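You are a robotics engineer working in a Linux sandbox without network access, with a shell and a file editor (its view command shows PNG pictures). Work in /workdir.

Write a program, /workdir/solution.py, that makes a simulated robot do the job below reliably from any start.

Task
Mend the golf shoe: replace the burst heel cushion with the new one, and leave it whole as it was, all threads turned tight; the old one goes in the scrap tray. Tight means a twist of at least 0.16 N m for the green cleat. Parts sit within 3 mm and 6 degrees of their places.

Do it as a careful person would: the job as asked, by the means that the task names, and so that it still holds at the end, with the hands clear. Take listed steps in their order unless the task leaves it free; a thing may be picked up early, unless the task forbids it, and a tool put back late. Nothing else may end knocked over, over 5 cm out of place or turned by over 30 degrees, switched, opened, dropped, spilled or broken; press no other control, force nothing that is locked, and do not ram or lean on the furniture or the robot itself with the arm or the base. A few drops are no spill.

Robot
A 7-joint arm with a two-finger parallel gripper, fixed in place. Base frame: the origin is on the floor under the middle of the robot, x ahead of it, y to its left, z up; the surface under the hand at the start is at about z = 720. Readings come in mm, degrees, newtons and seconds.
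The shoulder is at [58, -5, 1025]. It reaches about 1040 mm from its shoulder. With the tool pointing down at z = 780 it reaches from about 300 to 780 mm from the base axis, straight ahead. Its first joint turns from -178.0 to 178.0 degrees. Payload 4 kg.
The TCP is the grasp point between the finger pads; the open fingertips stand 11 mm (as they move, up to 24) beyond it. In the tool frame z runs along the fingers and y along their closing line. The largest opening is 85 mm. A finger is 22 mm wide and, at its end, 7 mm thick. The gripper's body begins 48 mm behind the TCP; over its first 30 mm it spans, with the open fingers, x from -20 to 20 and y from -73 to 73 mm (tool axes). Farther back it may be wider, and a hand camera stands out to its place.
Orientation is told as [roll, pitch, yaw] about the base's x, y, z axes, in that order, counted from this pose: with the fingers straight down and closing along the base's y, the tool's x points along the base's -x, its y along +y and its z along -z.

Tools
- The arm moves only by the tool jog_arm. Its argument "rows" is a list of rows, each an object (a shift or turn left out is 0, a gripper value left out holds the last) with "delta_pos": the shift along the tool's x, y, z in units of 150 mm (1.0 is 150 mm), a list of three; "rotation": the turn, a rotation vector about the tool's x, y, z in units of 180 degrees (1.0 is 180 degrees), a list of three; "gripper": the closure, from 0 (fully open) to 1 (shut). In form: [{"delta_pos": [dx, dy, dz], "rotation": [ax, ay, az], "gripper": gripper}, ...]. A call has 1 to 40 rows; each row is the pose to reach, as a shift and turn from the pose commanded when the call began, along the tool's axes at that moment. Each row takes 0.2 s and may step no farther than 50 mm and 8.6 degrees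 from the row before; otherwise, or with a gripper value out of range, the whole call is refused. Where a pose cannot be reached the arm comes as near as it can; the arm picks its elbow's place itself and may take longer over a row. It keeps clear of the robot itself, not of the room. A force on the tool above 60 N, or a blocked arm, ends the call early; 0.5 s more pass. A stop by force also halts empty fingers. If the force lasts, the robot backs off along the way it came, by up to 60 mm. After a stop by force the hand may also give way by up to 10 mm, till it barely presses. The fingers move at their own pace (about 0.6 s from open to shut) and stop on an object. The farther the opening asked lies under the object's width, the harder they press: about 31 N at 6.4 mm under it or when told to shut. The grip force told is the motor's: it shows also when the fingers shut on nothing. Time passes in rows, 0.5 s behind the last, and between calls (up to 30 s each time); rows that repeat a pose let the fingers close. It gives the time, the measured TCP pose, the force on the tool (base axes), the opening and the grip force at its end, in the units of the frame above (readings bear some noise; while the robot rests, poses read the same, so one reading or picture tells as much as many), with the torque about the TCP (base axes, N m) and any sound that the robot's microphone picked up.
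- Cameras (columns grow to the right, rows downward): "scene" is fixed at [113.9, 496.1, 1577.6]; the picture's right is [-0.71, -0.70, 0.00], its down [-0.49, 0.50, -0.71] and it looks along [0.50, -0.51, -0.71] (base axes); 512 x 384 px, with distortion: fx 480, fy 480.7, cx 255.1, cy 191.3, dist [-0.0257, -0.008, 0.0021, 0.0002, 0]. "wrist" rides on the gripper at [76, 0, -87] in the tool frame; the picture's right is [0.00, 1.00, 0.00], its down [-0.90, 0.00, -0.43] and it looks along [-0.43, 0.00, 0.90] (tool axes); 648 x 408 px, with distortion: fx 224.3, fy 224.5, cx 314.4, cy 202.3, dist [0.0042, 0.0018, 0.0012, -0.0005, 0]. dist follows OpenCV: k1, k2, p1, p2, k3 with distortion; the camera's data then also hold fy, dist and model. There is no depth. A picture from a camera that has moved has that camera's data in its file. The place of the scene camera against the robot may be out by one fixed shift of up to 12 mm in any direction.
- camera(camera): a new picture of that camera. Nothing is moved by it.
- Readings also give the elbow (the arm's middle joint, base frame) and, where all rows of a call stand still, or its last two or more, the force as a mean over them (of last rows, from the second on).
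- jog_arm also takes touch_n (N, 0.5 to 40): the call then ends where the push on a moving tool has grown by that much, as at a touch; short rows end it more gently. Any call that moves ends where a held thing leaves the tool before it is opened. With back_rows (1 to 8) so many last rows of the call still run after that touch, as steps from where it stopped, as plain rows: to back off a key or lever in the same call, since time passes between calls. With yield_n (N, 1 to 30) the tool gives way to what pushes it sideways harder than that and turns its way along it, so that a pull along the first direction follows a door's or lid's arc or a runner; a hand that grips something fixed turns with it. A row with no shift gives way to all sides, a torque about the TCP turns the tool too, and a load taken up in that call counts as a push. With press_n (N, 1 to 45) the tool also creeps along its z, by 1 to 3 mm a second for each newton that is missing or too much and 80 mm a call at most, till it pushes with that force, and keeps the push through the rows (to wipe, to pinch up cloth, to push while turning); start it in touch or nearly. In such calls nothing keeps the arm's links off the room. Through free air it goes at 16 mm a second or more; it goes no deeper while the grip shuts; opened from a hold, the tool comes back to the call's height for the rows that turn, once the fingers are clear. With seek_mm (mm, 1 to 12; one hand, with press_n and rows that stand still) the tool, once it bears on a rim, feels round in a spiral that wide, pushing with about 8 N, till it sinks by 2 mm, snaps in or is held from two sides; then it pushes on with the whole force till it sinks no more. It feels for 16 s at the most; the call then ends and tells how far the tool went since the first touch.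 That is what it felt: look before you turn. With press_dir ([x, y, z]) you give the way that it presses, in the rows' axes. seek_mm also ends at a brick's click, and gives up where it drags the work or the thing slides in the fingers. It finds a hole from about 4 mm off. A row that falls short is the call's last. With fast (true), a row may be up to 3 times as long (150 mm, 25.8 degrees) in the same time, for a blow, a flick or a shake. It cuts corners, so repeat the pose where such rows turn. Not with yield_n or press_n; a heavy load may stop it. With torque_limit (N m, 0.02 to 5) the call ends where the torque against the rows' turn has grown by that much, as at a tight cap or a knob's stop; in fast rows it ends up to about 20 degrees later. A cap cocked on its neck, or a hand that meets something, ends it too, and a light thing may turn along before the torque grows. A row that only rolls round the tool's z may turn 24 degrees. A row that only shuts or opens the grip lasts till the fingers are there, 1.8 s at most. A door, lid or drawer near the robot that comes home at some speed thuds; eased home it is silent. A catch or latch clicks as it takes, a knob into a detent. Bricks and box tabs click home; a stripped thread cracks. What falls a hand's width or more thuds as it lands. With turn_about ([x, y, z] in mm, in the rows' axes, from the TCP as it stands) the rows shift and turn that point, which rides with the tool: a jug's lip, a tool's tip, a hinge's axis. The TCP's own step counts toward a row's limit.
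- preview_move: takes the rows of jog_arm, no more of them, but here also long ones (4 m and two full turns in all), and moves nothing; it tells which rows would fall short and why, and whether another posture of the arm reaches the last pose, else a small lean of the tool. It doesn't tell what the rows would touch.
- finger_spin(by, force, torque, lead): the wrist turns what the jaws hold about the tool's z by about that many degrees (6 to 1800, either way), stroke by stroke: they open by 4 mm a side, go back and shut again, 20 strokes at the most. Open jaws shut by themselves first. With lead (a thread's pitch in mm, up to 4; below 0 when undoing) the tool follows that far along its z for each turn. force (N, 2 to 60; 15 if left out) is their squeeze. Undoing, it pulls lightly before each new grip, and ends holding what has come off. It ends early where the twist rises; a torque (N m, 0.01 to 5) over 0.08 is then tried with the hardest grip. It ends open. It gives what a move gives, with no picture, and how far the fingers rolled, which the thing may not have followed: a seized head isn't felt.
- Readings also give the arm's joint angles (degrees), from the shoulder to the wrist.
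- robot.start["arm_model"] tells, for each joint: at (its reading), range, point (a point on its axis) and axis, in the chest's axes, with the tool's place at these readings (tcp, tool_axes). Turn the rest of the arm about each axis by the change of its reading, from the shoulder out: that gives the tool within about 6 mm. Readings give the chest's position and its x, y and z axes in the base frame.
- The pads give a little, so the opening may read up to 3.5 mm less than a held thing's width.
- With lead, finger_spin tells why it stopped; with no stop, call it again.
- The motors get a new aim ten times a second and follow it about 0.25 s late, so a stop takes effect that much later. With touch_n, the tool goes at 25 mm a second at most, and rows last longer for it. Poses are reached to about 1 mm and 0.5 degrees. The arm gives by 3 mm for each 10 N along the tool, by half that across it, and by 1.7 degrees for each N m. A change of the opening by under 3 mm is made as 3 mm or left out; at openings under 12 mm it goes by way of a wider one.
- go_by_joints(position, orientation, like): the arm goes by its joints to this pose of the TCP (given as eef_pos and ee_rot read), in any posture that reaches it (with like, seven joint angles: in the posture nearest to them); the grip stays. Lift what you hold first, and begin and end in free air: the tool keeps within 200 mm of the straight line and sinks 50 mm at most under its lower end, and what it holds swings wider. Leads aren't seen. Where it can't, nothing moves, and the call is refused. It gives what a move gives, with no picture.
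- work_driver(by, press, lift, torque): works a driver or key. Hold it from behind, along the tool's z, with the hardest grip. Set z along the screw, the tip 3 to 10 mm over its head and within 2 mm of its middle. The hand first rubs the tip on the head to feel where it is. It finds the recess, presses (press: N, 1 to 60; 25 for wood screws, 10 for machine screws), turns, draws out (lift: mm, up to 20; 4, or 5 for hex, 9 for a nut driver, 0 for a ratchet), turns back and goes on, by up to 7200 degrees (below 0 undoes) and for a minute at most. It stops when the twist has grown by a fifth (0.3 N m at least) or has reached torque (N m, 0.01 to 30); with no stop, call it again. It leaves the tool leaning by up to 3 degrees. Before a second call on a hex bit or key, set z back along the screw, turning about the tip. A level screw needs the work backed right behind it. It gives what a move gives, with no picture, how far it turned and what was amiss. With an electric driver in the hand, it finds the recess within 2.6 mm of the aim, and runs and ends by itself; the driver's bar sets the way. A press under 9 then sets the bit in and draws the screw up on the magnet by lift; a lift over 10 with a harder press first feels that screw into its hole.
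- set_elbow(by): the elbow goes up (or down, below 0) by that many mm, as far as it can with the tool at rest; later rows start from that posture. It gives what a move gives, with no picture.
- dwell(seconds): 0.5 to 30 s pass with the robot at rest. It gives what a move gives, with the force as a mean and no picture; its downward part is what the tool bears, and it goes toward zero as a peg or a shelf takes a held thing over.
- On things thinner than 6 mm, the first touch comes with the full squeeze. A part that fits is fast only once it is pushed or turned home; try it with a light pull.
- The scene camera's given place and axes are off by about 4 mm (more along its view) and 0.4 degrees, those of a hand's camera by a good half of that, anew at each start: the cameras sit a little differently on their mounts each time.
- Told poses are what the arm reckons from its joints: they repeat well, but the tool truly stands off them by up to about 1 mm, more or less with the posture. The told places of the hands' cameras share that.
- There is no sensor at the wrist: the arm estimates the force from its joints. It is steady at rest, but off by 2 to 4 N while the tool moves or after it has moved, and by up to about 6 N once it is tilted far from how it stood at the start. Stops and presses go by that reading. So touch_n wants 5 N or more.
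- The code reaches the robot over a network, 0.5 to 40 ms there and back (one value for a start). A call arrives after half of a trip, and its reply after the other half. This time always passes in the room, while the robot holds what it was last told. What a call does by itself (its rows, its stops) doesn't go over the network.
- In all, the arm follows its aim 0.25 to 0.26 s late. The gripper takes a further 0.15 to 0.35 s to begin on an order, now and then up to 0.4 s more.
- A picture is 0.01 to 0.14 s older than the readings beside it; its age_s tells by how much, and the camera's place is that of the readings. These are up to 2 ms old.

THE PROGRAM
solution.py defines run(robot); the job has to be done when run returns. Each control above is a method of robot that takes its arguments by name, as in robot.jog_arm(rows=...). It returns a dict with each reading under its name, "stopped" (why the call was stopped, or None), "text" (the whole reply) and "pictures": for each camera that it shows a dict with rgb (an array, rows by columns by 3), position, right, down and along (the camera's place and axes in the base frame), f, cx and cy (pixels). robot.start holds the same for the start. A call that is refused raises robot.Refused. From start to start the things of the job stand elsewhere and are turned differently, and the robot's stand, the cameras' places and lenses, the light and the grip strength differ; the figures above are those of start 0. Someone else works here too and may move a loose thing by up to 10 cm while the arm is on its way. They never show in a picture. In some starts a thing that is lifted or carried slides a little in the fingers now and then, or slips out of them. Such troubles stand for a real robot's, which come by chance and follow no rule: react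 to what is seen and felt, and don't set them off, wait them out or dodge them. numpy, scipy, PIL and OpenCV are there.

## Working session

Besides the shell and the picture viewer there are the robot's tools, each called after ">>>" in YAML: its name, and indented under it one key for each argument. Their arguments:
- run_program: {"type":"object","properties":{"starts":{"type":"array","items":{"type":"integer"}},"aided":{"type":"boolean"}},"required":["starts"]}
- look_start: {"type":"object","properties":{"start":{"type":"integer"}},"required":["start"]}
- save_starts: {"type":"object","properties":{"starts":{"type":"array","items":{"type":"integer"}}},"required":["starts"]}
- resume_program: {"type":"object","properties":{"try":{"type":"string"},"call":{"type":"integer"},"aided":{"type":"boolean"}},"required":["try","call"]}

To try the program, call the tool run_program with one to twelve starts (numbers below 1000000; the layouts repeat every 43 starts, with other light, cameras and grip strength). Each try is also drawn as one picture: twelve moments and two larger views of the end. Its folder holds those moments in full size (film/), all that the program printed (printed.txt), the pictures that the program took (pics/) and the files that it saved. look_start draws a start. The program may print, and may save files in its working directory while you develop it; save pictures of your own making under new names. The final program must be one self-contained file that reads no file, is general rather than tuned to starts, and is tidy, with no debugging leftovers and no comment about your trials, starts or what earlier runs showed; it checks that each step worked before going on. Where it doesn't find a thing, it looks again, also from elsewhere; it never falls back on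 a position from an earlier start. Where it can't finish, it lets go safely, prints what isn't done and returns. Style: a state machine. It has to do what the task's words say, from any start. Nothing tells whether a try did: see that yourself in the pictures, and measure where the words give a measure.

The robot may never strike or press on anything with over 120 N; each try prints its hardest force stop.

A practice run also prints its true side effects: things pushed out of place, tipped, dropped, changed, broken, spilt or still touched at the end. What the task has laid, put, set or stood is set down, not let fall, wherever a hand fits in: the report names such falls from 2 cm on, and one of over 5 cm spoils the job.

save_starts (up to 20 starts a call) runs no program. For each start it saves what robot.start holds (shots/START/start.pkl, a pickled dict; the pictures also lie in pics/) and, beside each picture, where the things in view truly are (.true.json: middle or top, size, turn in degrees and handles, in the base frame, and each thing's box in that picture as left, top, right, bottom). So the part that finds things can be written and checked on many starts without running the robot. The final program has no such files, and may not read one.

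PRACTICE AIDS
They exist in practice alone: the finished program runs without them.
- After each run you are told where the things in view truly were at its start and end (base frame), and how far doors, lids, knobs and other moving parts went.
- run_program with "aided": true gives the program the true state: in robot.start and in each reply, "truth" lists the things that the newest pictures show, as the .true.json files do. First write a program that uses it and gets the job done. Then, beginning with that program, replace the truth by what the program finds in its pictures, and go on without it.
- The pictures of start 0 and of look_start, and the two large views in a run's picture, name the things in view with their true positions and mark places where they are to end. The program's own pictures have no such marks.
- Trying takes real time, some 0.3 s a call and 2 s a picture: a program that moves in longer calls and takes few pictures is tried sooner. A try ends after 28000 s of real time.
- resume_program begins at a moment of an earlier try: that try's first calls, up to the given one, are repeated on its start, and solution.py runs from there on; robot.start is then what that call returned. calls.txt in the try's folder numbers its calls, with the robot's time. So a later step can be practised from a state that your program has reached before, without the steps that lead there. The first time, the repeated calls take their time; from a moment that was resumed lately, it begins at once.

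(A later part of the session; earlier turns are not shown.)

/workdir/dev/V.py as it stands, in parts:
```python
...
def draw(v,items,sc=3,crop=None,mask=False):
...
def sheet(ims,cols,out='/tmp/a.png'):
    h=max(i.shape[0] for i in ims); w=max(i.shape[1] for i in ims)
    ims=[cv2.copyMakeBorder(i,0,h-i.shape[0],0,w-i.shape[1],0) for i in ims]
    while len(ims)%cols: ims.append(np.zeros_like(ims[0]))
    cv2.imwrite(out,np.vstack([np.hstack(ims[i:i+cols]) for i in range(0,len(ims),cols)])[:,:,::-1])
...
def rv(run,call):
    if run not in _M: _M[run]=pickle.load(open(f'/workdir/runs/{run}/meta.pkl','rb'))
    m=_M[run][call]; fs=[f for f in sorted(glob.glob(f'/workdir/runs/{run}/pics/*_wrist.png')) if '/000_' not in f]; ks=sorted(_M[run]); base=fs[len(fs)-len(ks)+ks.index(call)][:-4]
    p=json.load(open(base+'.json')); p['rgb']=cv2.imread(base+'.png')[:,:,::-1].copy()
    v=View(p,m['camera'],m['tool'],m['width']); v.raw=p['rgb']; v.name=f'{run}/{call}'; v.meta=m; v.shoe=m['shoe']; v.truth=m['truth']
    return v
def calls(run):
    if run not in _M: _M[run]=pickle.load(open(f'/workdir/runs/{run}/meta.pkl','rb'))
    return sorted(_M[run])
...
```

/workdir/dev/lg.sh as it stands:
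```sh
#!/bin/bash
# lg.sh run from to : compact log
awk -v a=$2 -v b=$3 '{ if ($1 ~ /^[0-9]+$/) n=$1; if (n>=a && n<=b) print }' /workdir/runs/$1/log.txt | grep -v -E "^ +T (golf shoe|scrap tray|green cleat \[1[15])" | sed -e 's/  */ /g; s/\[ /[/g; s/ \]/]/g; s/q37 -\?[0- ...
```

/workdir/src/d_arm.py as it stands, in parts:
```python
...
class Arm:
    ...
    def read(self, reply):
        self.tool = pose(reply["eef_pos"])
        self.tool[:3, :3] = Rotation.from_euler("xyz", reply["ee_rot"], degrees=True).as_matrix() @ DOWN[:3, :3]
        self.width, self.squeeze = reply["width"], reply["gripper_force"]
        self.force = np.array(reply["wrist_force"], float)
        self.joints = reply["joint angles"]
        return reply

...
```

```bash
cd /workdir; grep -n "^== " runs/020_start14/log.txt | tail -32 | head -8;  bash dev/lg.sh 020_start14 172 205 230
```

```text
300:== grasp the new cushion (call 164, real 1144)
306:== lift the new cushion (call 168, real 1151)
308:== deliver the new cushion (call 169, real 1156)
309:== park the new cushion (call 169, real 1156)
316:== recover the new cushion (call 173, real 1170)
319:== locate the new cushion (call 175, real 1172)
341:== approach the new cushion (call 182, real 1200)
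342:== drag the new cushion (call 182, real 1200)
172 432s jog 3 [660.3 -34.3 965.9] [0.2 -40. 24.9] F [0.5 0.8 1.2] w 34.3 41.9 -90 
STAGED DROP ['fit', 'new', 'x150'] [150. 27.5 105.1]
173 437s jog 12 [491.4 395.5 965.7] [0.6 -40. -0.6] F [-0.3 0.2 1.4] w 56.1 0.0 -176 heard: thud
== recover the new cushion (call 173, real 1170)
174 438s jog 1 [491.9 395. 965.4] [0.6 -40. -0.3] F [0.5 -0.4 1.1] w 46.0 0.3 -175 
175 439s jog 3 [491.7 394.6 1010.8] [0.6 -39.9 -0.3] F [0.4 1.2 1.5] w 46.0 0.0 -175 
== locate the new cushion (call 175, real 1172)
 T new cushion [159. 79.1 -122.2] -167.0 180
 T orange heel wedge [31.9 -128.9 -123.2] -90.0 0
 T grey shank plate [53.9 -128.9 -110.2] -90.0 0
 T black heel tread [31.9 -128.9 -109.2] -90.0 0
 T green cleat [-218.1 -129.8 -124.3] -51.0 0
 T green cleat [-50.1 -144.8 -124.2] -51.0 0
176 444s jog 20 [633.8 65.4 965.1] [0.1 0. 90.] F [-0.3 1. 0.1] w 85.1 0.1 -61 
177 444s jog 1 [633.4 65.8 965.9] [-0.1 0. 90.] F [-0.1 1.1 0.3] w 85.1 0.1 -61 
178 picture
 watch_shoe True [632.83 116.05 860.25] -89.99
179 449s jog 8 [503.7 388.9 975.1] [0. 0.1 90.] F [0.2 -0.7 1.8] w 85.1 0.0 -98 
180 picture
 spot r260 n1 A None
181 455s jog 13 [612.9 -149.6 975.] [-0.1 0. 90.] F [-0.9 0.8 1.9] w 85.1 0.1 -41 
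182 picture
 spot r260 n1 A [152.33 84.27 -139.79 32.36 13.77 -171.91] sup 0.99 seen 1.00
== approach the new cushion (call 182, real 1200)
== drag the new cushion (call 182, real 1200)
 T new cushion [159.1 79.1 -122.2] -167.0 180
 T orange heel wedge [32. -128.8 -123.2] -90.0 0
 T grey shank plate [54. -128.8 -110.2] -90.0 0
 T black heel tread [32. -128.8 -109.2] -90.0 0
 T green cleat [-218. -129.8 -124.3] -51.0 0
 T green cleat [-50. -144.8 -124.2] -51.0 0
183 459s jog 7 [718. -51.6 965.] [-3. -39.8 95.1] F [-1.3 1.1 1.1] w 0.0 30.4 -69 
184 462s jog 8 [718.2 -52.6 785.9] [-0.1 -40. 93.1] F [-3. 1.2 1.9] w 0.0 31.1 -55 
185 464s jog 12 {'touch_n': 6.0} [717.7 -52.3 771.8] [0. -40. 93.] F [-1.2 2.9 2.4] w 0.0 31.5 -54 row 8: TOUCH
186 467s jog 16 {'press_n': 7, 'press_dir': [0.6427876096865393, 5.551115123125783e-17, 0.766044443118978]} [742.8 -52.6 771.4] [-0.3 -39.5 92.8] F [-2.4 -0.1 2.5] w 0.0 30.8 -69 out of reach, approached as far as the arm can: row
187 468s jog 2 [744.1 -51.9 794.4] [-2.2 -39.7 94.2] F [-0.4 1.4 -0.5] w 0.0 30.6 -64 
== locate the new cushion (call 187, real 1226)
 T new cushion [155.1 78.1 -122.2] 179.0 180
 T orange heel wedge [32. -128.8 -123.2] -90.0 0
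 T grey shank plate [54. -128.8 -110.2] -90.0 0
 T black heel tread [32. -128.8 -109.2] -90.0 0
 T green cleat [-218. -129.8 -124.3] -51.0 0
 T green cleat [-50. -144.8 -124.2] -51.0 0
188 470s jog 5 [744.7 -53.3 964.] [-8.8 -38.4 98.5] F [0.4 0.6 0.9] w 0.0 30.1 -71 
189 472s jog 7 [633.7 65.3 965.6] [0. -0.1 90.4] F [0.8 0.4 2.3] w 84.7 0.0 -70 
190 473s jog 1 [633.7 65. 966.1] [0.1 -0.2 89.8] F [0.8 0.7 2.6] w 84.7 0.0 -70 
191 picture
 watch_shoe True [632.97 116.14 860.25] -89.99
192 476s jog 4 [717.4 -44. 974.6] [0.3 -0.2 89.9] F [1.3 1.2 0.7] w 84.7 0.0 -72 
193 picture
 spot r260 n1 A [150.65 79.29 -143.71 12.34 1.8 -95.52] sup 1.00 seen 1.00
== approach the new cushion (call 193, real 1240)
== drag the new cushion (call 193, real 1240)
 T new cushion [155.1 78. -122.2] 179.0 180
 T orange heel wedge [32.1 -129. -123.2] -90.0 0
 T grey shank plate [54.1 -129. -110.2] -90.0 0
 T black heel tread [32.1 -129. -109.2] -90.0 0
 T green cleat [-217.9 -129.9 -124.3] -51.0 0
 T green cleat [-49.9 -145. -124.2] -51.0 0
 T burst heel cushion [-234.9 25.1 -118.3] -90.0 0
194 483s jog 20 [713. -49.1 969.4] [-0.2 28.8 -170.] F [0.9 -0.1 1.5] w 0.0 33.4 48 
195 486s jog 15 [710.5 -54.1 965.5] [0.2 50.3 -95.] F [-2.1 1.3 1.4] w 0.0 33.5 109 
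196 488s jog 8 [710.6 -54.1 778.8] [0.2 50.4 -95.1] F [-1.4 1.1 1.2] w 0.0 34.3 123 
197 490s jog 12 {'touch_n': 6.0} [710.1 -53.3 770.4] [0.2 50.4 -95.2] F [-2.8 0.6 4.2] w 0.0 31.8 124 row 6: TOUCH
198 491s jog 2 [710.1 -52.5 795.] [-0.1 49.9 -95.5] F [-2.3 2.4 -0.2] w 0.0 33.4 122 
== locate the new cushion (call 198, real 1262)
 T new cushion [155.1 78. -122.2] 179.0 180
 T orange heel wedge [32.1 -129. -123.2] -90.0 0
 T grey shank plate [54.1 -129. -110.2] -90.0 0
 T black heel tread [32.1 -129. -109.2] -90.0 0
 T green cleat [-217.9 -129.9 -124.3] -51.0 0
 T green cleat [-49.9 -145. -124.2] -51.0 0
 T burst heel cushion [-234.9 25.1 -118.3] -90.0 0
199 493s jog 5 [711.1 -52.7 965.2] [-0.2 49.7 -95.5] F [-0.7 1.6 -0.3] w 0.0 33.6 108 
200 497s jog 20 [666.6 15.5 965.2] [0.1 21.6 164.9] F [0.5 0.4 1.2] w 84.7 0.1 5 
201 501s jog 15 [633.7 66.6 965.2] [0.1 0.1 90.1] F [0.5 1.4 2.] w 84.7 0.1 -70 
202 502s jog 1 [633. 66.5 964.8] [0. 0.1 90.2] F [-0.3 1.8 2.3] w 84.7 0.0 -69 
203 picture
 watch_shoe True [632.91 116.1 860.25] -89.99
204 505s jog 3 [712.8 -40.5 974.7] [0.3 0. 90.3] F [1.8 0.2 2.6] w 84.7 0.0 -71 
205 picture
 spot r260 n1 A [150.88 78.36 -135.87 5.92 6.65 88.79] sup 1.00 seen 1.00
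== approach the new cushion (call 205, real 1281)
== drag the new cushion (call 205, real 1281)
 T new cushion [155.1 78.1 -122.2] 179.0 180
 T orange heel wedge [32.1 -128.9 -123.2] -90.0 0
 T grey shank plate [54.1 -128.9 -110.2] -90.0 0
 T black heel tread [32.1 -128.9 -109.2] -90.0 0
 T green cleat [-217.9 -129.9 -124.3] -51.0 0
 T green cleat [-49.9 -144.9 -124.2] -51.0 0
 T burst heel cushion [-234.9 25.1 -118.3] -90.0 0
```

```bash
cd /workdir; grep -E "^== |T green cleat \[ *(-|[0-9][0-9]?\.)" runs/020_start12/log.txt | awk '/DROP|recover the front/{p=1} p' | head -70 | cut -c1-110
```

```text
== recover the front heel cleat (call 359, real 1631)
== locate the front heel cleat (call 361, real 1633)
        T green cleat [ -51.4 -129.6 -124.6] 90.0 0
        T green cleat [ -51.4  -92.6 -118.7] 137.0 90
== topple the front heel cleat (call 397, real 1720)
        T green cleat [ -51.6 -129.8 -124.6] 90.0 0
        T green cleat [ -51.6  -92.8 -118.7] 137.0 90
== locate the front heel cleat (call 404, real 1739)
        T green cleat [ -51.6 -129.8 -124.6] 90.0 0
        T green cleat [ -39.6 -104.8 -124.6] 172.0 180
== approach the front heel cleat (call 410, real 1750)
== grasp the front heel cleat (call 416, real 1762)
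== lift the front heel cleat (call 420, real 1768)
== deliver the front heel cleat (call 421, real 1773)
== park the front heel cleat (call 421, real 1773)
== approach the front heel cleat (call 429, real 1795)
== grasp the front heel cleat (call 436, real 1805)
== lift the front heel cleat (call 440, real 1811)
== deliver the front heel cleat (call 441, real 1815)
== insert the front heel cleat (call 441, real 1815)
== screw_on the front heel cleat (call 452, real 1840)
== locate the front heel cleat (call 461, real 2376)
        T green cleat [ -51.5 -129.5 -124.6] 90.0 0
        T green cleat [32.5  0.4 31.4] 135.0 180
== approach the front heel cleat (call 465, real 2382)
== unscrew the front heel cleat (call 471, real 2391)
== lift the front heel cleat (call 475, real 2437)
== deliver the front heel cleat (call 476, real 2441)
== park the front heel cleat (call 476, real 2441)
== approach the front heel cleat (call 485, real 2471)
== grasp the front heel cleat (call 492, real 2482)
== lift the front heel cleat (call 496, real 2487)
== deliver the front heel cleat (call 497, real 2491)
== turn_over the front heel cleat (call 497, real 2491)
== locate the front heel cleat (call 511, real 2537)
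        T green cleat [ -51.9 -129.7 -124.6] 90.0 0
        T green cleat [  -1.9 -130.8 -118.6] -180.0 90
== topple the front heel cleat (call 548, real 2622)
        T green cleat [ -51.7 -129.5 -124.6] 90.0 0
        T green cleat [  -1.7 -130.5 -118.6] -180.0 90
== locate the front heel cleat (call 555, real 2639)
        T green cleat [ -51.7 -129.5 -124.6] 90.0 0
        T green cleat [ -19.7 -130.5 -124.6] 144.0 180
== approach the front heel cleat (call 561, real 2651)
== grasp the front heel cleat (call 567, real 2659)
== lift the front heel cleat (call 571, real 2664)
== deliver the front heel cleat (call 572, real 2667)
== insert the front heel cleat (call 572, real 2667)
== screw_on the front heel cleat (call 583, real 2689)
== locate the front heel cleat (call 592, real 3426)
        T green cleat [ -51.7 -129.6 -124.6] 90.0 0
        T green cleat [31.4  0.4 31.4] -156.0 180
== approach the front heel cleat (call 596, real 3437)
== unscrew the front heel cleat (call 602, real 3453)
== lift the front heel cleat (call 606, real 3533)
== deliver the front heel cleat (call 607, real 3541)
== park the front heel cleat (call 607, real 3541)
== approach the front heel cleat (call 616, real 3601)
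== grasp the front heel cleat (call 623, real 3621)
== lift the front heel cleat (call 627, real 3634)
== deliver the front heel cleat (call 628, real 3641)
== turn_over the front heel cleat (call 628, real 3641)
== locate the front heel cleat (call 642, real 3741)
        T green cleat [ -51.6 -129.8 -124.6] 90.0 0
        T green cleat [  -0.6 -125.8 -118.6] -178.0 90
== topple the front heel cleat (call 679, real 3887)
        T green cleat [ -51.5 -129.7 -124.7] 90.0 0
        T green cleat [  -0.5 -125.8 -118.6] -178.0 90
== locate the front heel cleat (call 686, real 3917)
        T green cleat [ -51.5 -129.7 -124.7] 90.0 0
```

```bash
cd /workdir; bash dev/lg.sh 020_start12 492 512 220 | grep -v "^ T "; bash dev/lg.sh 020_start12 548 555 220 | grep -v "^ T "; grep -n "finger\|fin 0" runs/020_start12/log.txt | sed -e 's/  */ /g' | cut -c1-260 | tail -12
```

```text
492 picture
 spot r25 n2 U [-2.65 -130.74 -133.82 -0. -0. -5.8] sup 1.00 seen 0.62
 spot r25 n2 A [-2.71 -130.65 -133.78 0.39 0.31 -5.78] sup 1.00 seen 0.62
== grasp the front heel cleat (call 492, real 2482)
493 1013s jog 2 [503.4 -68.4 777.7] [-0.2 44.9 83.6] F [0.9 -2.7 1.1] w 36.3 0.1 -131 
494 1014s jog 5 {'touch_n': 6.0} [503.9 -68.9 756.2] [-0.1 44.9 83.8] F [0.7 -1.7 2.3] w 36.3 0.1 -132 
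495 picture
 spot r4 n1 A [-3.21 -130.59 -131.76 0.13 0.05 -6.24] sup 1.00 seen 1.00
496 1016s jog 1 [503.9 -68.9 756.3] [-0.1 44.9 83.8] F [0.7 -1.7 2.1] w 24.2 34.1 -132 
== lift the front heel cleat (call 496, real 2487)
497 1018s jog 9 {'touch_n': 15} [503.3 -68.9 798.4] [-0.1 44.9 83.8] F [0.3 -0.6 0.6] w 24.2 33.6 -130 
== deliver the front heel cleat (call 497, real 2491)
== turn_over the front heel cleat (call 497, real 2491)
498 1020s jog 5 [503.7 -68.6 965.9] [-0.1 45. 83.8] F [-0.3 -1.1 1.4] w 24.2 33.9 -119 
499 1023s jog 15 [503. -101.6 966.2] [0. -45.2 90.2] F [0.8 1.2 -0.4] w 24.2 34.2 -42 
500 1025s jog 8 [502.5 -101.9 789.2] [0. -45.1 90.2] F [1.4 -0.6 0.5] w 24.2 33.8 -29 
501 1027s jog 6 {'touch_n': 6.0} [503.1 -101.3 762.2] [0.1 -45.1 90.2] F [1.6 0. 0.2] w 24.2 34.5 -27 
502 1029s jog 8 {'touch_n': 6.0} [502.7 -101.2 755.6] [0.1 -45.1 90.2] F [1.1 -0.5 1.1] w 24.2 34.0 -27 row 5: TOUCH
503 1030s jog 1 [502.7 -101.3 755.7] [0.1 -45.1 90.2] F [1.4 -0.3 0.7] w 35.9 0.1 -27 
504 1031s jog 3 [502.6 -101.3 800.2] [0.1 -45. 90.2] F [2. 0.3 -0.3] w 35.9 0.1 -29 
505 1033s jog 5 [502.5 -101.9 965.3] [0.1 -45.1 90.2] F [1.5 -0.3 -0.3] w 35.9 0.0 -42 
506 1038s jog 20 [502.2 -89. 964.4] [0.1 -0.7 173.9] F [0.7 -0.4 0.5] w 0.0 27.2 4 
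507 1042s jog 20 [502.5 -77.7 965.1] [0.5 43.3 -102.3] F [1.7 -1.3 1.] w 0.0 26.8 115 
508 1044s jog 3 [503.2 -76. 964.6] [0.2 49.6 -90.1] F [2.2 -0.4 -0.4] w 0.0 27.9 120 
509 1046s jog 7 [502.2 -75.2 792.5] [0.4 50.2 -89.8] F [1.5 -0.4 0.1] w 0.0 27.7 130 
510 1048s jog 7 {'touch_n': 6.0} [503. -75.5 766.2] [0.5 50.4 -89.7] F [1.6 -0.4 0.7] w 0.0 23.5 131 row 7: TOUCH
511 1049s jog 2 [503.1 -75.9 796.1] [0. 49.9 -90.1] F [1.8 -0.3 -0.6] w 0.0 27.2 129 
== locate the front heel cleat (call 511, real 2537)
512 1051s jog 5 [503.1 -75.3 965.1] [0. 50. -90.] F [1.5 0.2 0.] w 0.0 27.2 119 
548 picture
 spot r260 n1 A None
== topple the front heel cleat (call 548, real 2622)
549 1113s jog 14 [503.2 -88.8 975.7] [0.3 0.1 90.2] F [0.5 0. -0.2] w 85.0 0.1 -70 
550 picture
551 1115s jog 1 [501.9 -106.7 965.5] [0. 0. 90.3] F [0.2 0. 0.1] w 0.0 27.7 -67 
552 1118s jog 7 [502.5 -105.7 796.] [0. 0. 90.4] F [-0.5 -0.7 0.3] w 0.0 27.3 -61 
553 1119s jog 7 {'touch_n': 6.0} [501.8 -106. 761.7] [0. 0. 90.4] F [0. -0.7 1.] w 0.0 27.4 -59 
554 1121s jog 7 {'touch_n': 10} [501.8 -75.7 778.1] [0. 0. 90.4] F [0.6 -0.3 -0.2] w 0.0 27.7 -63 
555 1122s jog 2 [501.6 -75.9 808.5] [-0.1 0. 90.4] F [0.6 -0.1 -0.2] w 0.0 27.4 -64 
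== locate the front heel cleat (call 555, real 2639)
1061:587 1216s fin 0 {'by': 900, 'lead': 1.25, 'torque': 0.28} [ 632.7 -115.3 914. ] [ 0. -0.7 -10.1] F [-0.4 -0.1 0.3] w 35.5 0.0 q37 44 -158 fingers rolled: 820.0 strokes: 6
1063:589 1280s fin 0 {'by': 900, 'lead': 1.25, 'torque': 0.28} [ 632.3 -114.7 913.7] [ -0.4 -0.3 -10.1] F [0.5 0.2 1.3] w 35.5 0.0 q37 44 -158 fingers rolled: 820.0 strokes: 6
1065:591 1343s fin 0 {'by': 900, 'lead': 1.25, 'torque': 0.28} [ 632.3 -115.9 914.1] [ -0.4 -0.5 -10.6] F [ 0.3 0.6 -0.5] w 35.1 0.0 q37 44 -158 fingers rolled: 820.0 strokes: 6
1104:606 1369s fin 0 {'by': -1800, 'lead': -1.25, 'torque': 0.6} [ 632.9 -116.2 918.2] [ 0.1 0. -9.9] F [-0.2 1. -0.5] w 23.8 33.9 q37 -41 162 it has come off its thread and is still held fingers rolled: -260.0 strokes: 2
1300:720 1604s fin 0 {'by': 900, 'lead': 1.25, 'torque': 0.28} [ 633.3 -116.1 913. ] [ -0.1 -0.3 -20.7] F [ 0.9 1.2 -0.3] w 35.5 0.0 q37 46 -167 fingers rolled: 830.0 strokes: 6
1302:722 1669s fin 0 {'by': 900, 'lead': 1.25, 'torque': 0.28} [ 632.1 -116.2 914.1] [-0.2 0.1 -9.9] F [1.2 0.2 0.7] w 35.5 0.1 q37 43 -158 fingers rolled: 820.0 strokes: 6
1304:724 1733s fin 0 {'by': 900, 'lead': 1.25, 'torque': 0.28} [ 632.8 -116.3 913.7] [-0.2 0.3 -9.9] F [0.8 0.3 0. ] w 34.7 0.1 q37 43 -158 fingers rolled: 820.0 strokes: 6
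1343:739 1761s fin 0 {'by': -1800, 'lead': -1.25, 'torque': 0.6} [ 633. -116.3 918.4] [ 0. -0.1 -10. ] F [ 0.2 -0.2 -0.7] w 23.8 34.2 q37 -41 162 it has come off its thread and is still held fingers rolled: -260.0 strokes: 2
1537:851 1989s fin 0 {'by': 900, 'lead': 1.25, 'torque': 0.28} [ 631.8 -115.7 913. ] [ 0. -0.1 -20.6] F [ 0.6 0. -0.7] w 34.7 0.1 q37 46 -167 fingers rolled: 830.0 strokes: 6
1539:853 2052s fin 0 {'by': 900, 'lead': 1.25, 'torque': 0.28} [ 632.6 -116.2 915. ] [ -0.6 -0.4 -10.1] F [0.7 0.2 0.1] w 35.1 0.0 q37 44 -158 fingers rolled: 820.0 strokes: 6
1541:855 2116s fin 0 {'by': 900, 'lead': 1.25, 'torque': 0.28} [ 633.1 -115.6 913.8] [ 0.3 -0.5 -10.9] F [1.1 0.4 0. ] w 35.1 0.0 q37 43 -158 fingers rolled: 820.0 strokes: 6
1580:870 2143s fin 0 {'by': -1800, 'lead': -1.25, 'torque': 0.6} [ 632.5 -115.6 917.8] [ 0.1 0. -9.9] F [ 0.7 0.7 -0.9] w 24.2 33.9 q37 -41 162 it has come off its thread and is still held fingers rolled: -260.0 strokes: 2
```

```bash
cd /workdir; grep -E "^== (rec|loc|split|park|end_task|lift)|T (orange|grey|black)" runs/020_start26/log.txt | awk '/recover/{p=1} p' | head -44 | cut -c1-110; grep -n "^== lift the shank" runs/020_start26/log.txt
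```

```text
== recover the heel's three layers (call 74, real 950)
== locate the heel's three layers (call 76, real 953)
        T orange heel wedge [  81.9 -113.3 -123.1] -143.0 0
        T grey shank plate [ 103.1 -116.2 -110.1] -143.0 0
        T black heel tread [  81.9 -113.3 -109.1] -143.0 0
== split the heel's three layers (call 79, real 958)
        T orange heel wedge [  81.9 -113.3 -123.1] -143.0 0
        T grey shank plate [ 103.1 -116.1 -110.1] -143.0 0
        T black heel tread [  81.9 -113.3 -109.1] -143.0 0
== locate the heel tread (call 79, real 958)
        T orange heel wedge [  81.9 -113.3 -123.1] -143.0 0
        T grey shank plate [ 103.1 -116.1 -110.1] -143.0 0
        T black heel tread [  81.9 -113.3 -109.1] -143.0 0
== lift the heel tread (call 94, real 991)
== park the heel tread (call 95, real 998)
== end_task the heel tread (call 103, real 1030)
== locate the shank plate (call 103, real 1030)
        T orange heel wedge [  81.9 -113.2 -123.1] -143.0 0
        T grey shank plate [ 103.1 -116.1 -110.1] -143.0 0
        T black heel tread [-262.5 -129.1 -126.2] -135.0 0
== lift the shank plate (call 120, real 1071)
== park the shank plate (call 121, real 1081)
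== park the shank plate (call 132, real 1133)
== park the shank plate (call 141, real 1154)
== end_task the shank plate (call 148, real 1172)
== locate the heel wedge (call 148, real 1172)
        T orange heel wedge [ 152.7 -122.1 -123.1] 44.0 0
        T grey shank plate [ 118.  -131.3 -110.1] 44.0 0
        T black heel tread [-262.4 -129.4 -126.2] -135.0 0
== end_task the heel wedge (call 160, real 1196)
== lift the burst cushion (call 174, real 1219)
== end_task the burst cushion (call 189, real 1265)
== locate the new cushion (call 189, real 1265)
        T orange heel wedge [ 152.2 -121.8 -123.1] 44.0 0
        T grey shank plate [ 117.5 -131.  -110.1] 44.0 0
        T black heel tread [-262.9 -129.1 -126.2] -135.0 0
== locate the new cushion (call 200, real 1295)
        T orange heel wedge [ 152.2 -122.  -123.1] 44.0 0
        T grey shank plate [ 117.6 -131.2 -110.1] 44.0 0
        T black heel tread [-262.8 -129.3 -126.2] -135.0 0
== lift the new cushion (call 216, real 1328)
== end_task the new cushion (call 234, real 1381)
== locate the heel wedge (call 243, real 1403)
        T orange heel wedge [ 152.4 -121.8 -123.1] 44.0 0
248:== lift the shank plate (call 120, real 1071)
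```

```bash
cd /workdir; bash dev/lg.sh 020_start26 106 150 200 | grep -v "^ T "; python3 - <<'E'
exec(open('/workdir/dev/V.py').read())
run='020_start26'
cs=[c for c in calls(run) if 110<=c<=160]; print(cs)
sheet([draw(rv(run,c),[],sc=1.5,crop=(150,60,500,340)) for c in cs[:9]],3)
E
```

```text
106 334s jog 1 [564.7 -401.7 964.6] [-0.1 0. 45.2] F [1.7 1.8 -0.4] w 85.0 0.1 -86 
107 picture
 watch_shoe True [600.01 -366.41 860.15] -134.93
108 337s jog 4 [438.2 -345.3 974.7] [-0.1 0. 45.2] F [0.8 1.6 0.6] w 85.0 0.1 -76 
109 picture
 spot r260 n1 A [82.79 -113.4 -117.03 -1.09 -0.1 171.72] sup 0.98 seen 1.00
 spot r260 n1 A [83. -113.46 -116.06 -1.91 -0.06 171.73] sup 0.98 seen 1.00
== approach the shank plate (call 109, real 1045)
110 342s jog 20 [417.9 -373.2 966.9] [0.1 -0.7 171.9] F [0.6 2.3 1.1] w 23.8 0.0 41 
111 344s jog 7 [410.5 -383. 965.4] [0.2 -0.8 -143.6] F [0.8 0.6 -0.3] w 23.8 0.0 82 
112 346s jog 6 [410.2 -382.8 818.5] [0.1 -0.8 -143.2] F [2.3 1.7 -0.4] w 23.8 0.1 81 
113 347s jog 2 [416.9 -332.6 843.3] [0.2 -0.9 -143.1] F [0.5 -0.7 -0.6] w 23.8 0.0 76 
114 picture
115 349s jog 2 [409.8 -382.3 818.4] [-0.2 -0.8 -143.3] F [1.1 2.9 -0.3] w 23.8 0.0 81 
116 picture
 spot r25 n2 U [82.29 -113.87 -116.14 -0. 0. 171.9] sup 0.88 seen 0.89
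 spot r25 n2 A [82.15 -113.82 -116.36 -1.55 0.83 171.8] sup 0.89 seen 0.89
== grasp the shank plate (call 116, real 1061)
117 350s jog 2 [410.2 -381.4 786.3] [-0.2 0.2 -143.2] F [1. 0.4 -0.1] w 23.8 0.1 81 
118 351s jog 3 {'touch_n': 6.0} [410. -381.5 773.8] [-0.2 0.1 -143.2] F [-1.1 0.8 0.8] w 23.8 0.0 81 
119 picture
 spot r4 n1 A [82.16 -114.02 -116.35 -1.51 -0.18 171.9] sup 0.75 seen 0.87
120 353s jog 1 [410. -381.6 774.1] [-0.2 0.1 -143.2] F [0.8 2. 1.7] w 12.1 37.5 81 
== lift the shank plate (call 120, real 1071)
121 356s jog 9 {'touch_n': 15} [409.9 -382. 815.4] [-0.2 0.1 -143.2] F [0.5 2.6 0.] w 12.1 37.6 81 
== deliver the shank plate (call 121, real 1081)
== park the shank plate (call 121, real 1081)
122 357s jog 5 [409. -382.3 965.2] [-0.2 0.1 -143.2] F [-0.1 1.2 1.6] w 12.1 37.7 82 
123 picture
 see_hold True [-63.59 -0.17 -30.2 0. -0.1 -0.01]
124 362s jog 20 [442.4 -342.5 965.] [0. 0.1 89.7] F [0.5 0.7 1.1] w 12.1 37.9 -37 
125 364s jog 7 [453.9 -328.6 964.9] [0. 0.1 45.3] F [1.4 0.3 -0.3] w 12.1 37.3 -79 
126 367s jog 7 [453.7 -328.9 794.3] [0. 0.1 45.3] F [-1.1 2.5 0.8] w 12.1 37.7 -72 
127 369s jog 6 {'touch_n': 6.0} [454.1 -329.3 773.8] [-0.1 0.4 44.7] F [2.3 1.2 -0.1] w 12.1 38.1 -72 row 6: TOUCH
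128 370s jog 10 {'touch_n': 6.0} [454.6 -329.5 773.5] [-0.1 0.4 44.7] F [1.2 1.1 -1.8] w 12.1 37.6 -72 row 3: TOUCH
129 372s jog 6 [454.2 -329.5 964.1] [0. 0. 45.1] F [0.6 1.6 0.2] w 12.1 37.8 -79 
130 374s jog 2 [500.2 -338.4 965.] [-0.1 0. 45.1] F [-0.3 0.7 -1.1] w 12.1 37.2 -82 
131 375s jog 1 [500.2 -338.4 964.9] [0. 0. 45.1] F [-0.3 0.7 -1.2] w 12.1 38.1 -82 
132 picture
 watch_shoe True [600.08 -366.45 860.15] -134.93
== park the shank plate (call 132, real 1133)
133 picture
 see_hold True [-64.48 -0.16 -30.01 0.01 -0.14 0.45]
134 376s jog 2 [454.1 -328. 965.1] [-0.1 -0.1 45.1] F [0. 1.3 -1.6] w 12.1 37.9 -79 
135 378s jog 7 [454.4 -328.5 794.] [-0.1 -0.1 44.6] F [2.5 1.3 -0.4] w 12.1 37.7 -72 
136 380s jog 6 {'touch_n': 6.0} [454.4 -328.9 773.6] [-0.1 0. 44.6] F [-1.5 1.3 0.3] w 12.1 37.8 -71 row 6: TOUCH
137 381s jog 10 {'touch_n': 6.0} [454.5 -328.8 773.3] [-0.1 0. 44.6] F [-0.4 0.8 -0.2] w 12.1 37.6 -71 row 3: TOUCH
138 383s jog 6 [456. -328.4 965.9] [-0.1 0. 44.6] F [0.4 0.9 0.5] w 12.1 37.9 -79 
139 384s jog 2 [502.1 -337.8 964.3] [0.2 0.4 45.1] F [0.3 0.7 0.] w 12.1 37.8 -82 
140 384s jog 1 [501.8 -337.8 964.7] [0.1 0.3 45.1] F [0.2 0.7 0.] w 12.1 38.4 -82 
141 picture
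 watch_shoe True [600.29 -366.12 860.15] -134.93
== park the shank plate (call 141, real 1154)
142 picture
 see_hold False [-64.48 -0.16 -30.01 0.01 -0.14 0.45]
143 386s jog 2 [454.7 -327.8 965.3] [0.1 0.3 44.6] F [0.5 0.8 -0.4] w 12.1 37.5 -80 
144 388s jog 7 [454.9 -327.5 793.1] [0.1 -0.1 44.6] F [0.1 2.9 -0.1] w 12.1 37.5 -72 
145 390s jog 6 {'touch_n': 6.0} [455.5 -327.9 773.1] [0.1 0. 44.7] F [1.9 0.9 3.1] w 12.1 38.0 -71 row 6: TOUCH
146 391s jog 10 {'touch_n': 6.0} [455.5 -327.9 772.8] [0.1 -0.1 44.6] F [0.1 1.2 0.5] w 12.1 37.5 -71 row 3: TOUCH
147 392s jog 1 [455.6 -327.9 772.8] [0.1 -0.1 44.6] F [0.1 1.3 0.5] w 24.2 0.0 -71 
148 393s jog 3 [455.6 -327.5 817.7] [0.1 -0.1 44.7] F [1.3 0.5 0.7] w 24.2 0.1 -73 
== end_task the shank plate (call 148, real 1172)
== begin_task the heel wedge (call 148, real 1172)
== locate the heel wedge (call 148, real 1172)
149 395s jog 5 [456.6 -326.4 964.6] [0.1 -0.1 44.6] F [-1.1 2. -1.4] w 24.2 0.1 -79 
150 397s jog 3 [565.6 -400.9 965.1] [-0.1 0.2 45.1] F [0.9 2.1 0.4] w 85.0 0.1 -86 
[114, 116, 119, 123, 132, 133, 141, 142, 152, 154, 158, 160]
```

View /tmp/a.png

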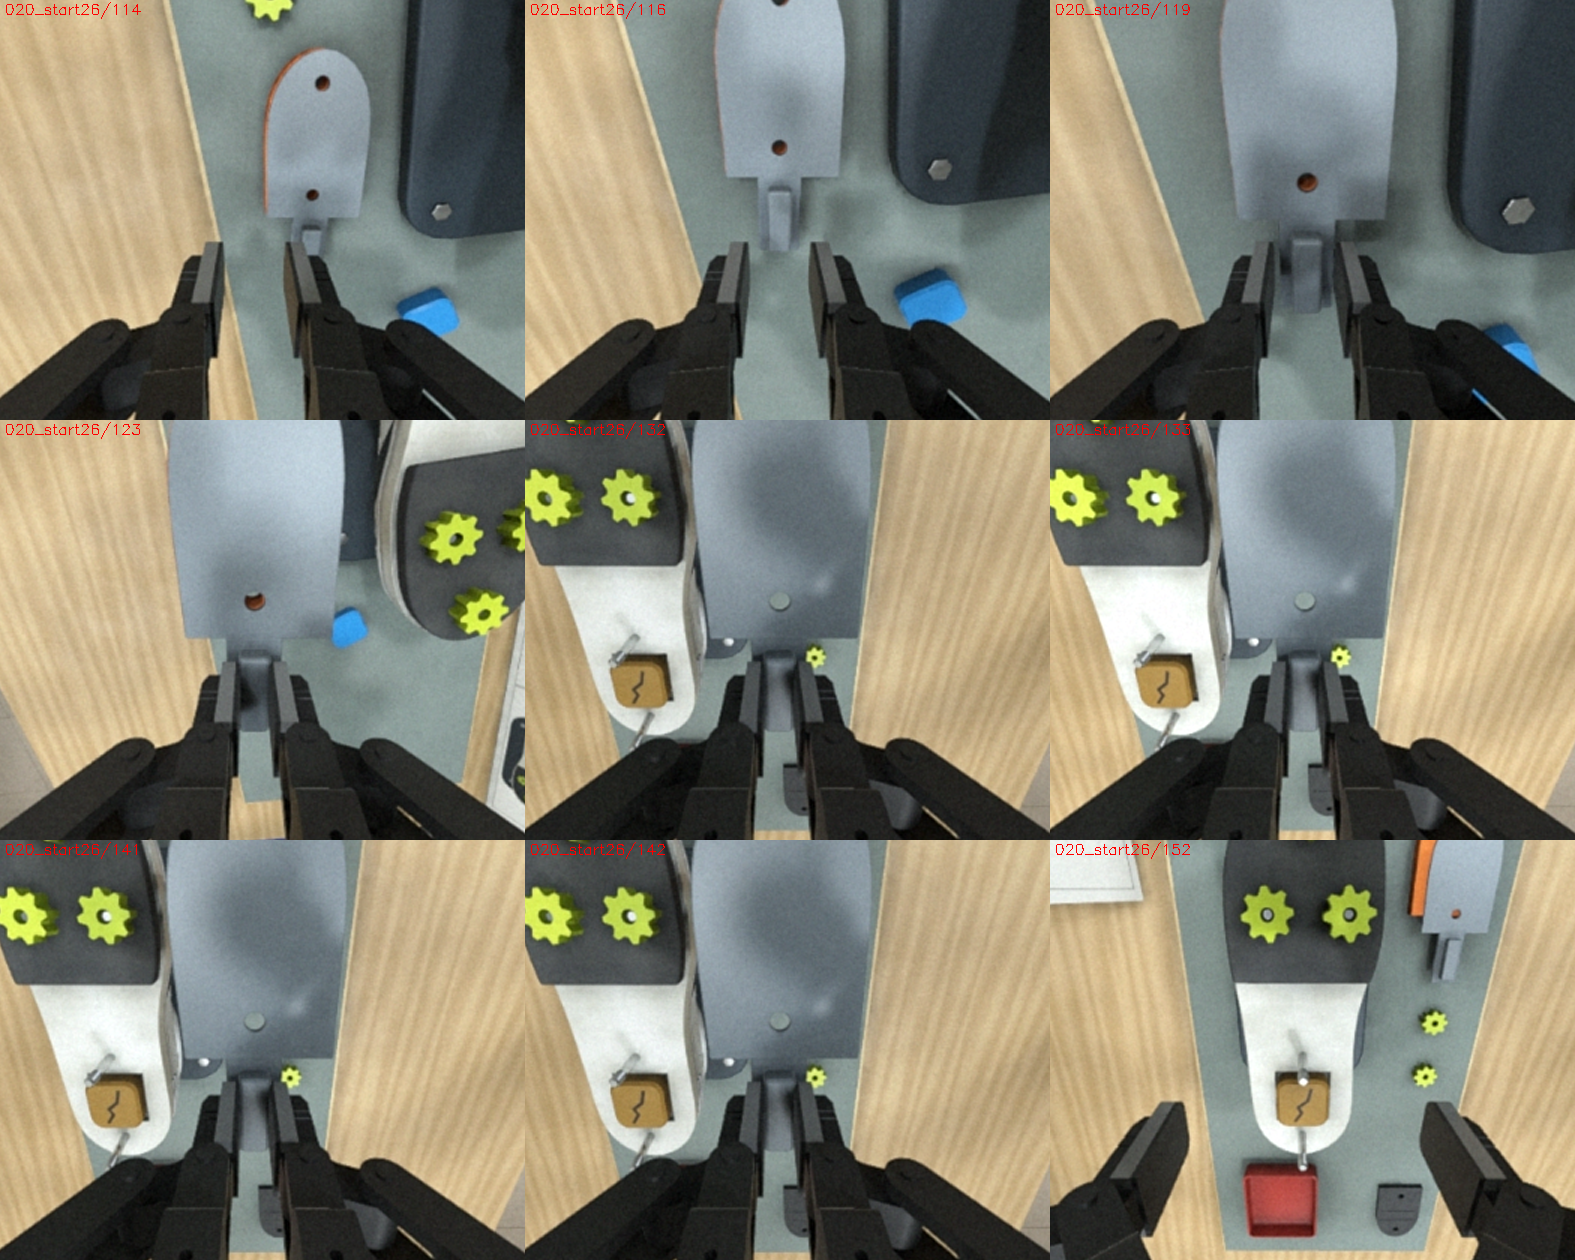

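```bash
cd /workdir; for f in runs/01[89]_*/log.txt runs/020_*/log.txt; do awk -v f=$f '/^== recover the heel.s/{p=1;n=0; print f, last} /STAGED|left the tool/{last=substr($0,1,70)} p&&/T (orange|grey|black)/{print; n++; if(n==3)p=0} p&&/^== (split|approach)/{p=0}' $f; done | sed -e 's/  */ /g; s/runs.//; s/.log.txt//'
```

```text
018_start1 STAGED DROP ['set', 'three', 'y-35'] [ 30.88 -35. 105.01]
 T orange heel wedge [ 25.2 -101.6 -100.1] -76.0 172
 T grey shank plate [ 42.3 -126.5 -112.1] -98.0 172
 T black heel tread [ 24.3 -123.6 -117.1] -95.0 169
018_start12 STAGED DROP ['fit', 'three', 'z20'] [ 102.16 -128.97 20. ]
 T orange heel wedge [ 93.4 -127.9 -123.6] -96.0 0
 T grey shank plate [ 114.4 -129.9 -110.6] -96.0 0
 T black heel tread [ 93.4 -127.9 -109.6] -96.0 0
018_start13 STAGED DROP ['fit', 'three', 'y-90'] [ 77.45 -90. 105.15]
 T orange heel wedge [ 75.2 -94.1 -122.2] -111.0 0
 T grey shank plate [ 84.2 -139.1 -113.2] -115.0 21
 T black heel tread [ 60.2 -142.2 -116.2] -115.0 20
018_start16 STAGED DROP ['fit', 'three', 'x30'] [30. 0.38 87.06]
 T orange heel wedge [21.1 1. 30.5] -94.0 0
 T grey shank plate [42.1 0. 43.5] -94.0 0
 T black heel tread [21.1 1. 44.5] -94.0 0
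018_start20 151 382s jog 5 [ 502.6 -173.8 939.5] [ 0.1 0.1 89.5] F [ 0.8 0.4 -
 T orange heel wedge [ 82.7 -145. -123.4] -95.0 0
 T grey shank plate [ 100.7 -125.1 -110.4] -107.0 0
 T black heel tread [ 79.7 -119. -109.4] -107.0 0
018_start26 STAGED DROP ['set', 'three', 'z-20'] [ 89.82 -129.6 -20. ]
 T orange heel wedge [ 80.3 -127.4 -123.1] -139.0 0
 T grey shank plate [ 102.2 -129.5 -110.1] -139.0 0
 T black heel tread [ 81. -128.1 -109.1] -139.0 0
018_start28 STAGED DROP ['set', 'three', 'y-70'] [ 53.23 -70. 104.98]
 T orange heel wedge [ 45.3 -74. -110.5] -96.0 22
 T grey shank plate [ 89.5 -123.8 -115.5] -92.0 18
 T black heel tread [ 67.5 -124.9 -114.5] -92.0 18
018_start31 STAGED DROP ['set', 'three', 'y-110'] [ 68.06 -110. 104.98]
 T orange heel wedge [ 67.4 -129.8 -123.5] -99.0 0
 T grey shank plate [ 87.4 -129.7 -110.5] -96.0 0
 T black heel tread [ 66.4 -126.9 -109.5] -96.0 0
018_start33 STAGED DROP ['set', 'three', 'z95'] [ 8.92 0.56 95. ]
 T orange heel wedge [-1.3 0.6 8.7] -90.0 0
 T grey shank plate [20.7 1.7 21.7] -90.0 0
 T black heel tread [-1.3 0.6 22.7] -90.0 0
018_start5 STAGED DROP ['set', 'three', 'z-70'] [ 101.37 -128.93 -70. ]
 T orange heel wedge [ 91.2 -126.3 -122.3] -93.0 0
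 T grey shank plate [ 113.2 -127.3 -109.3] -93.0 0
 T black heel tread [ 91.2 -126.3 -108.3] -93.0 0
018_start8 STAGED DROP ['fit', 'three', 'y-15'] [ 55.97 -15. 105.01]
 T orange heel wedge [ 45.2 -13.1 28.8] -93.0 7
 T grey shank plate [ 69.2 -17.1 38.8] -91.0 7
 T black heel tread [ 47.2 -17.1 41.8] -91.0 7
019_start1 STAGED DROP ['set', 'three', 'y-85'] [ 70.28 -85. 105.05]
 T orange heel wedge [ 59.2 -85.3 -114.3] -93.0 19
 T grey shank plate [ 68.2 -126.3 -113.3] -107.0 18
 T black heel tread [ 46.2 -152.3 -117.3] -82.0 17
019_start12 STAGED DROP ['fit', 'three', 'z20'] [ 90.21 -130.56 20. ]
 T orange heel wedge [ 81.4 -128.9 -123.6] -97.0 0
 T grey shank plate [ 103.4 -130.9 -110.6] -96.0 0
 T black heel tread [ 81.4 -127.9 -109.6] -96.0 0
019_start13 STAGED DROP ['fit', 'three', 'y-55'] [ 71.65 -55. 105.02]
 T orange heel wedge [ 65. -104.1 -115.3] -102.0 166
 T grey shank plate [ 94.1 -147. -124.3] -85.0 179
 T black heel tread [ 76.1 -145.1 -126.3] -89.0 180
019_start26 70 289s jog 9 {'touch_n': 15} [ 593.2 -373.1 921.3] [ 0.1 -0.2 44.9] 
 T orange heel wedge [-0.3 1.5 7.9] -135.0 0
 T grey shank plate [21.6 0.8 20.9] -135.0 0
 T black heel tread [-0.3 1.5 21.9] -135.0 0
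019_start26 STAGED DROP ['set', 'three', 'y-115'] [ 80.66 -115. 105. ]
 T orange heel wedge [ 74. -117. -123.1] -144.0 0
 T grey shank plate [ 94.5 -120.5 -110.1] -144.0 0
 T black heel tread [ 72.6 -117. -109.1] -144.0 0
019_start28 STAGED DROP ['set', 'three', 'y-70'] [ 52.76 -70. 105.01]
 T orange heel wedge [ 41.2 -71.3 -110.5] -92.0 27
 T grey shank plate [ 63.2 -110.3 -113.5] -90.0 22
 T black heel tread [ 42.2 -115.3 -114.5] -90.0 22
019_start31 STAGED DROP ['set', 'three', 'z-20'] [ 90.17 -129.04 -20. ]
 T orange heel wedge [ 80.6 -127.8 -123.3] -95.0 0
 T grey shank plate [ 101.6 -129.7 -110.3] -95.0 0
 T black heel tread [ 80.6 -127.8 -109.3] -95.0 0
019_start5 STAGED DROP ['set', 'three', 'z-70'] [ 101.53 -129.06 -70. ]
 T orange heel wedge [ 91. -125.5 -122.2] -93.0 0
 T grey shank plate [ 113. -127.4 -109.2] -93.0 0
 T black heel tread [ 91. -125.5 -108.2] -93.0 0
019_start8 STAGED DROP ['fit', 'three', 'y-15'] [ 55.84 -15. 105.01]
 T orange heel wedge [ 47.4 -14.3 28.7] -90.0 7
 T grey shank plate [ 69.4 -15.3 38.7] -90.0 7
 T black heel tread [ 48.4 -15.3 41.7] -90.0 7
020_start1 STAGED DROP ['set', 'three', 'y-85'] [ 69.45 -85. 105.1 ]
 T orange heel wedge [ 61.4 -86.2 -113.3] -97.0 19
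 T grey shank plate [ 96.4 -139.2 -116.3] -96.0 17
 T black heel tread [ 75.4 -138.2 -115.3] -96.0 17
020_start12 STAGED DROP ['fit', 'three', 'z20'] [ 89.52 -130.02 20. ]
 T orange heel wedge [ 80.6 -131.9 -123.6] -95.0 0
 T grey shank plate [ 101.6 -133.9 -110.6] -95.0 0
 T black heel tread [ 80.6 -131.9 -109.6] -95.0 0
020_start26 STAGED DROP ['set', 'three', 'y-115'] [ 91.79 -115. 104.98]
 T orange heel wedge [ 81.9 -113.3 -123.1] -143.0 0
 T grey shank plate [ 103.1 -116.2 -110.1] -143.0 0
 T black heel tread [ 81.9 -113.3 -109.1] -143.0 0
020_start28 STAGED DROP ['set', 'three', 'y-70'] [ 59.46 -70. 105.04]
 T orange heel wedge [ 49.4 -71. -109.5] -97.0 24
 T grey shank plate [ 75.5 -111.9 -112.5] -98.0 22
 T black heel tread [ 53.5 -110. -111.5] -98.0 22
020_start31 STAGED DROP ['set', 'three', 'z-20'] [ 138.71 -129.13 -20. ]
 T orange heel wedge [ 128.2 -127.8 -123.3] -94.0 0
 T grey shank plate [ 149.2 -129.8 -110.3] -94.0 0
 T black heel tread [ 128.2 -127.8 -109.3] -95.0 0
020_start5 STAGED DROP ['set', 'three', 'z-70'] [ 89.19 -128.97 -70. ]
 T orange heel wedge [ 80.1 -126.5 -122.2] -93.0 0
 T grey shank plate [ 101.1 -127.5 -109.2] -93.0 0
 T black heel tread [ 80.1 -126.5 -108.2] -93.0 0
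```

```bash
cd /workdir; tail -22 runs/020_start1/log.txt | grep -v "^ *T" | sed -e 's/  */ /g' | cut -c1-200; grep -E "^== (rec|loc|split|park|end_task|lift|grasp)|T (orange|grey|black)" runs/020_start1/log.txt | awk '/recover/{p=1} p' | sed -n '12,50p' | cut -c1-110
```

```text
240 picture
 spot r260 n1 A None
 spot r260 n1 A None
241 548s jog 14 [ 490.4 -368.8 975.4] [ -0.3 -0.1 179.9] F [-1.1 2. -0.7] w 85.2 0.2 q37 34 55 
242 picture
 spot r260 n1 A None
 spot r260 n1 A None
243 550s jog 4 [ 620.1 -244.5 975.4] [ 0. -0.3 179.7] F [-1.8 -0.8 0.4] w 85.2 0.1 q37 34 36 
244 picture
 spot r260 n1 A None
 spot r260 n1 A None
245 553s jog 5 [550.8 -45.1 975.2] [ -0.1 0.1 179.8] F [-1.5 0.7 0. ] w 85.2 0.1 q37 36 21 
246 picture
 spot r260 n1 A None
 spot r260 n1 A None
247 556s jog 6 [611.1 214.6 974.8] [ 0.2 0. 179.7] F [-0.9 -0.5 0. ] w 85.2 0.2 q37 34 -8 
248 picture
 spot r260 n1 A None
 spot r260 n1 A [-330.34 15.99 -96.2 46.33 -49.29 -76.64] sup 0.50 seen 1.00
== approach the shank plate (call 248, real 1386)
249 561s jog 20 [654.3 291. 969.5] [ -1.3 -9.1 -78.5] F [-0.4 0.5 0.3] w 24.4 0.0 q37 19 77 
250 jog_arm REFUSED row 18 steps farther than a row can; nothing moved {'rows': [{'delta_pos': [0.021907284171058573, 0.01897098261185268, -0.002290459875515959], 'rotation': [-0.007196923946103829, -
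        T grey shank plate [  96.5 -139.3 -116.3] -96.0 17
        T black heel tread [  75.5 -138.4 -115.3] -96.0 17
== grasp the heel tread (call 90, real 954)
== lift the heel tread (call 94, real 962)
== park the heel tread (call 95, real 972)
== end_task the heel tread (call 103, real 1016)
== locate the shank plate (call 103, real 1016)
        T orange heel wedge [  61.7  -86.6 -113.3] -96.0 17
        T grey shank plate [-258.2 -125.1 -124.4] -89.0 0
        T black heel tread [-280.2 -129.1 -123.4] -90.0 0
== locate the shank plate (call 141, real 1117)
        T orange heel wedge [  61.3  -86.1 -113.3] -96.0 17
        T grey shank plate [-258.7 -124.7 -124.4] -89.0 0
        T black heel tread [-280.6 -128.7 -123.4] -90.0 0
== locate the shank plate (call 180, real 1213)
        T orange heel wedge [  61.4  -86.3 -113.3] -96.0 17
        T grey shank plate [-258.6 -124.8 -124.4] -89.0 0
        T black heel tread [-280.6 -128.9 -123.4] -90.0 0
== locate the shank plate (call 219, real 1314)
        T orange heel wedge [  61.4  -86.4 -113.3] -96.0 17
        T grey shank plate [-258.5 -125.  -124.4] -89.0 0
        T black heel tread [-280.5 -129.  -123.4] -90.0 0
```

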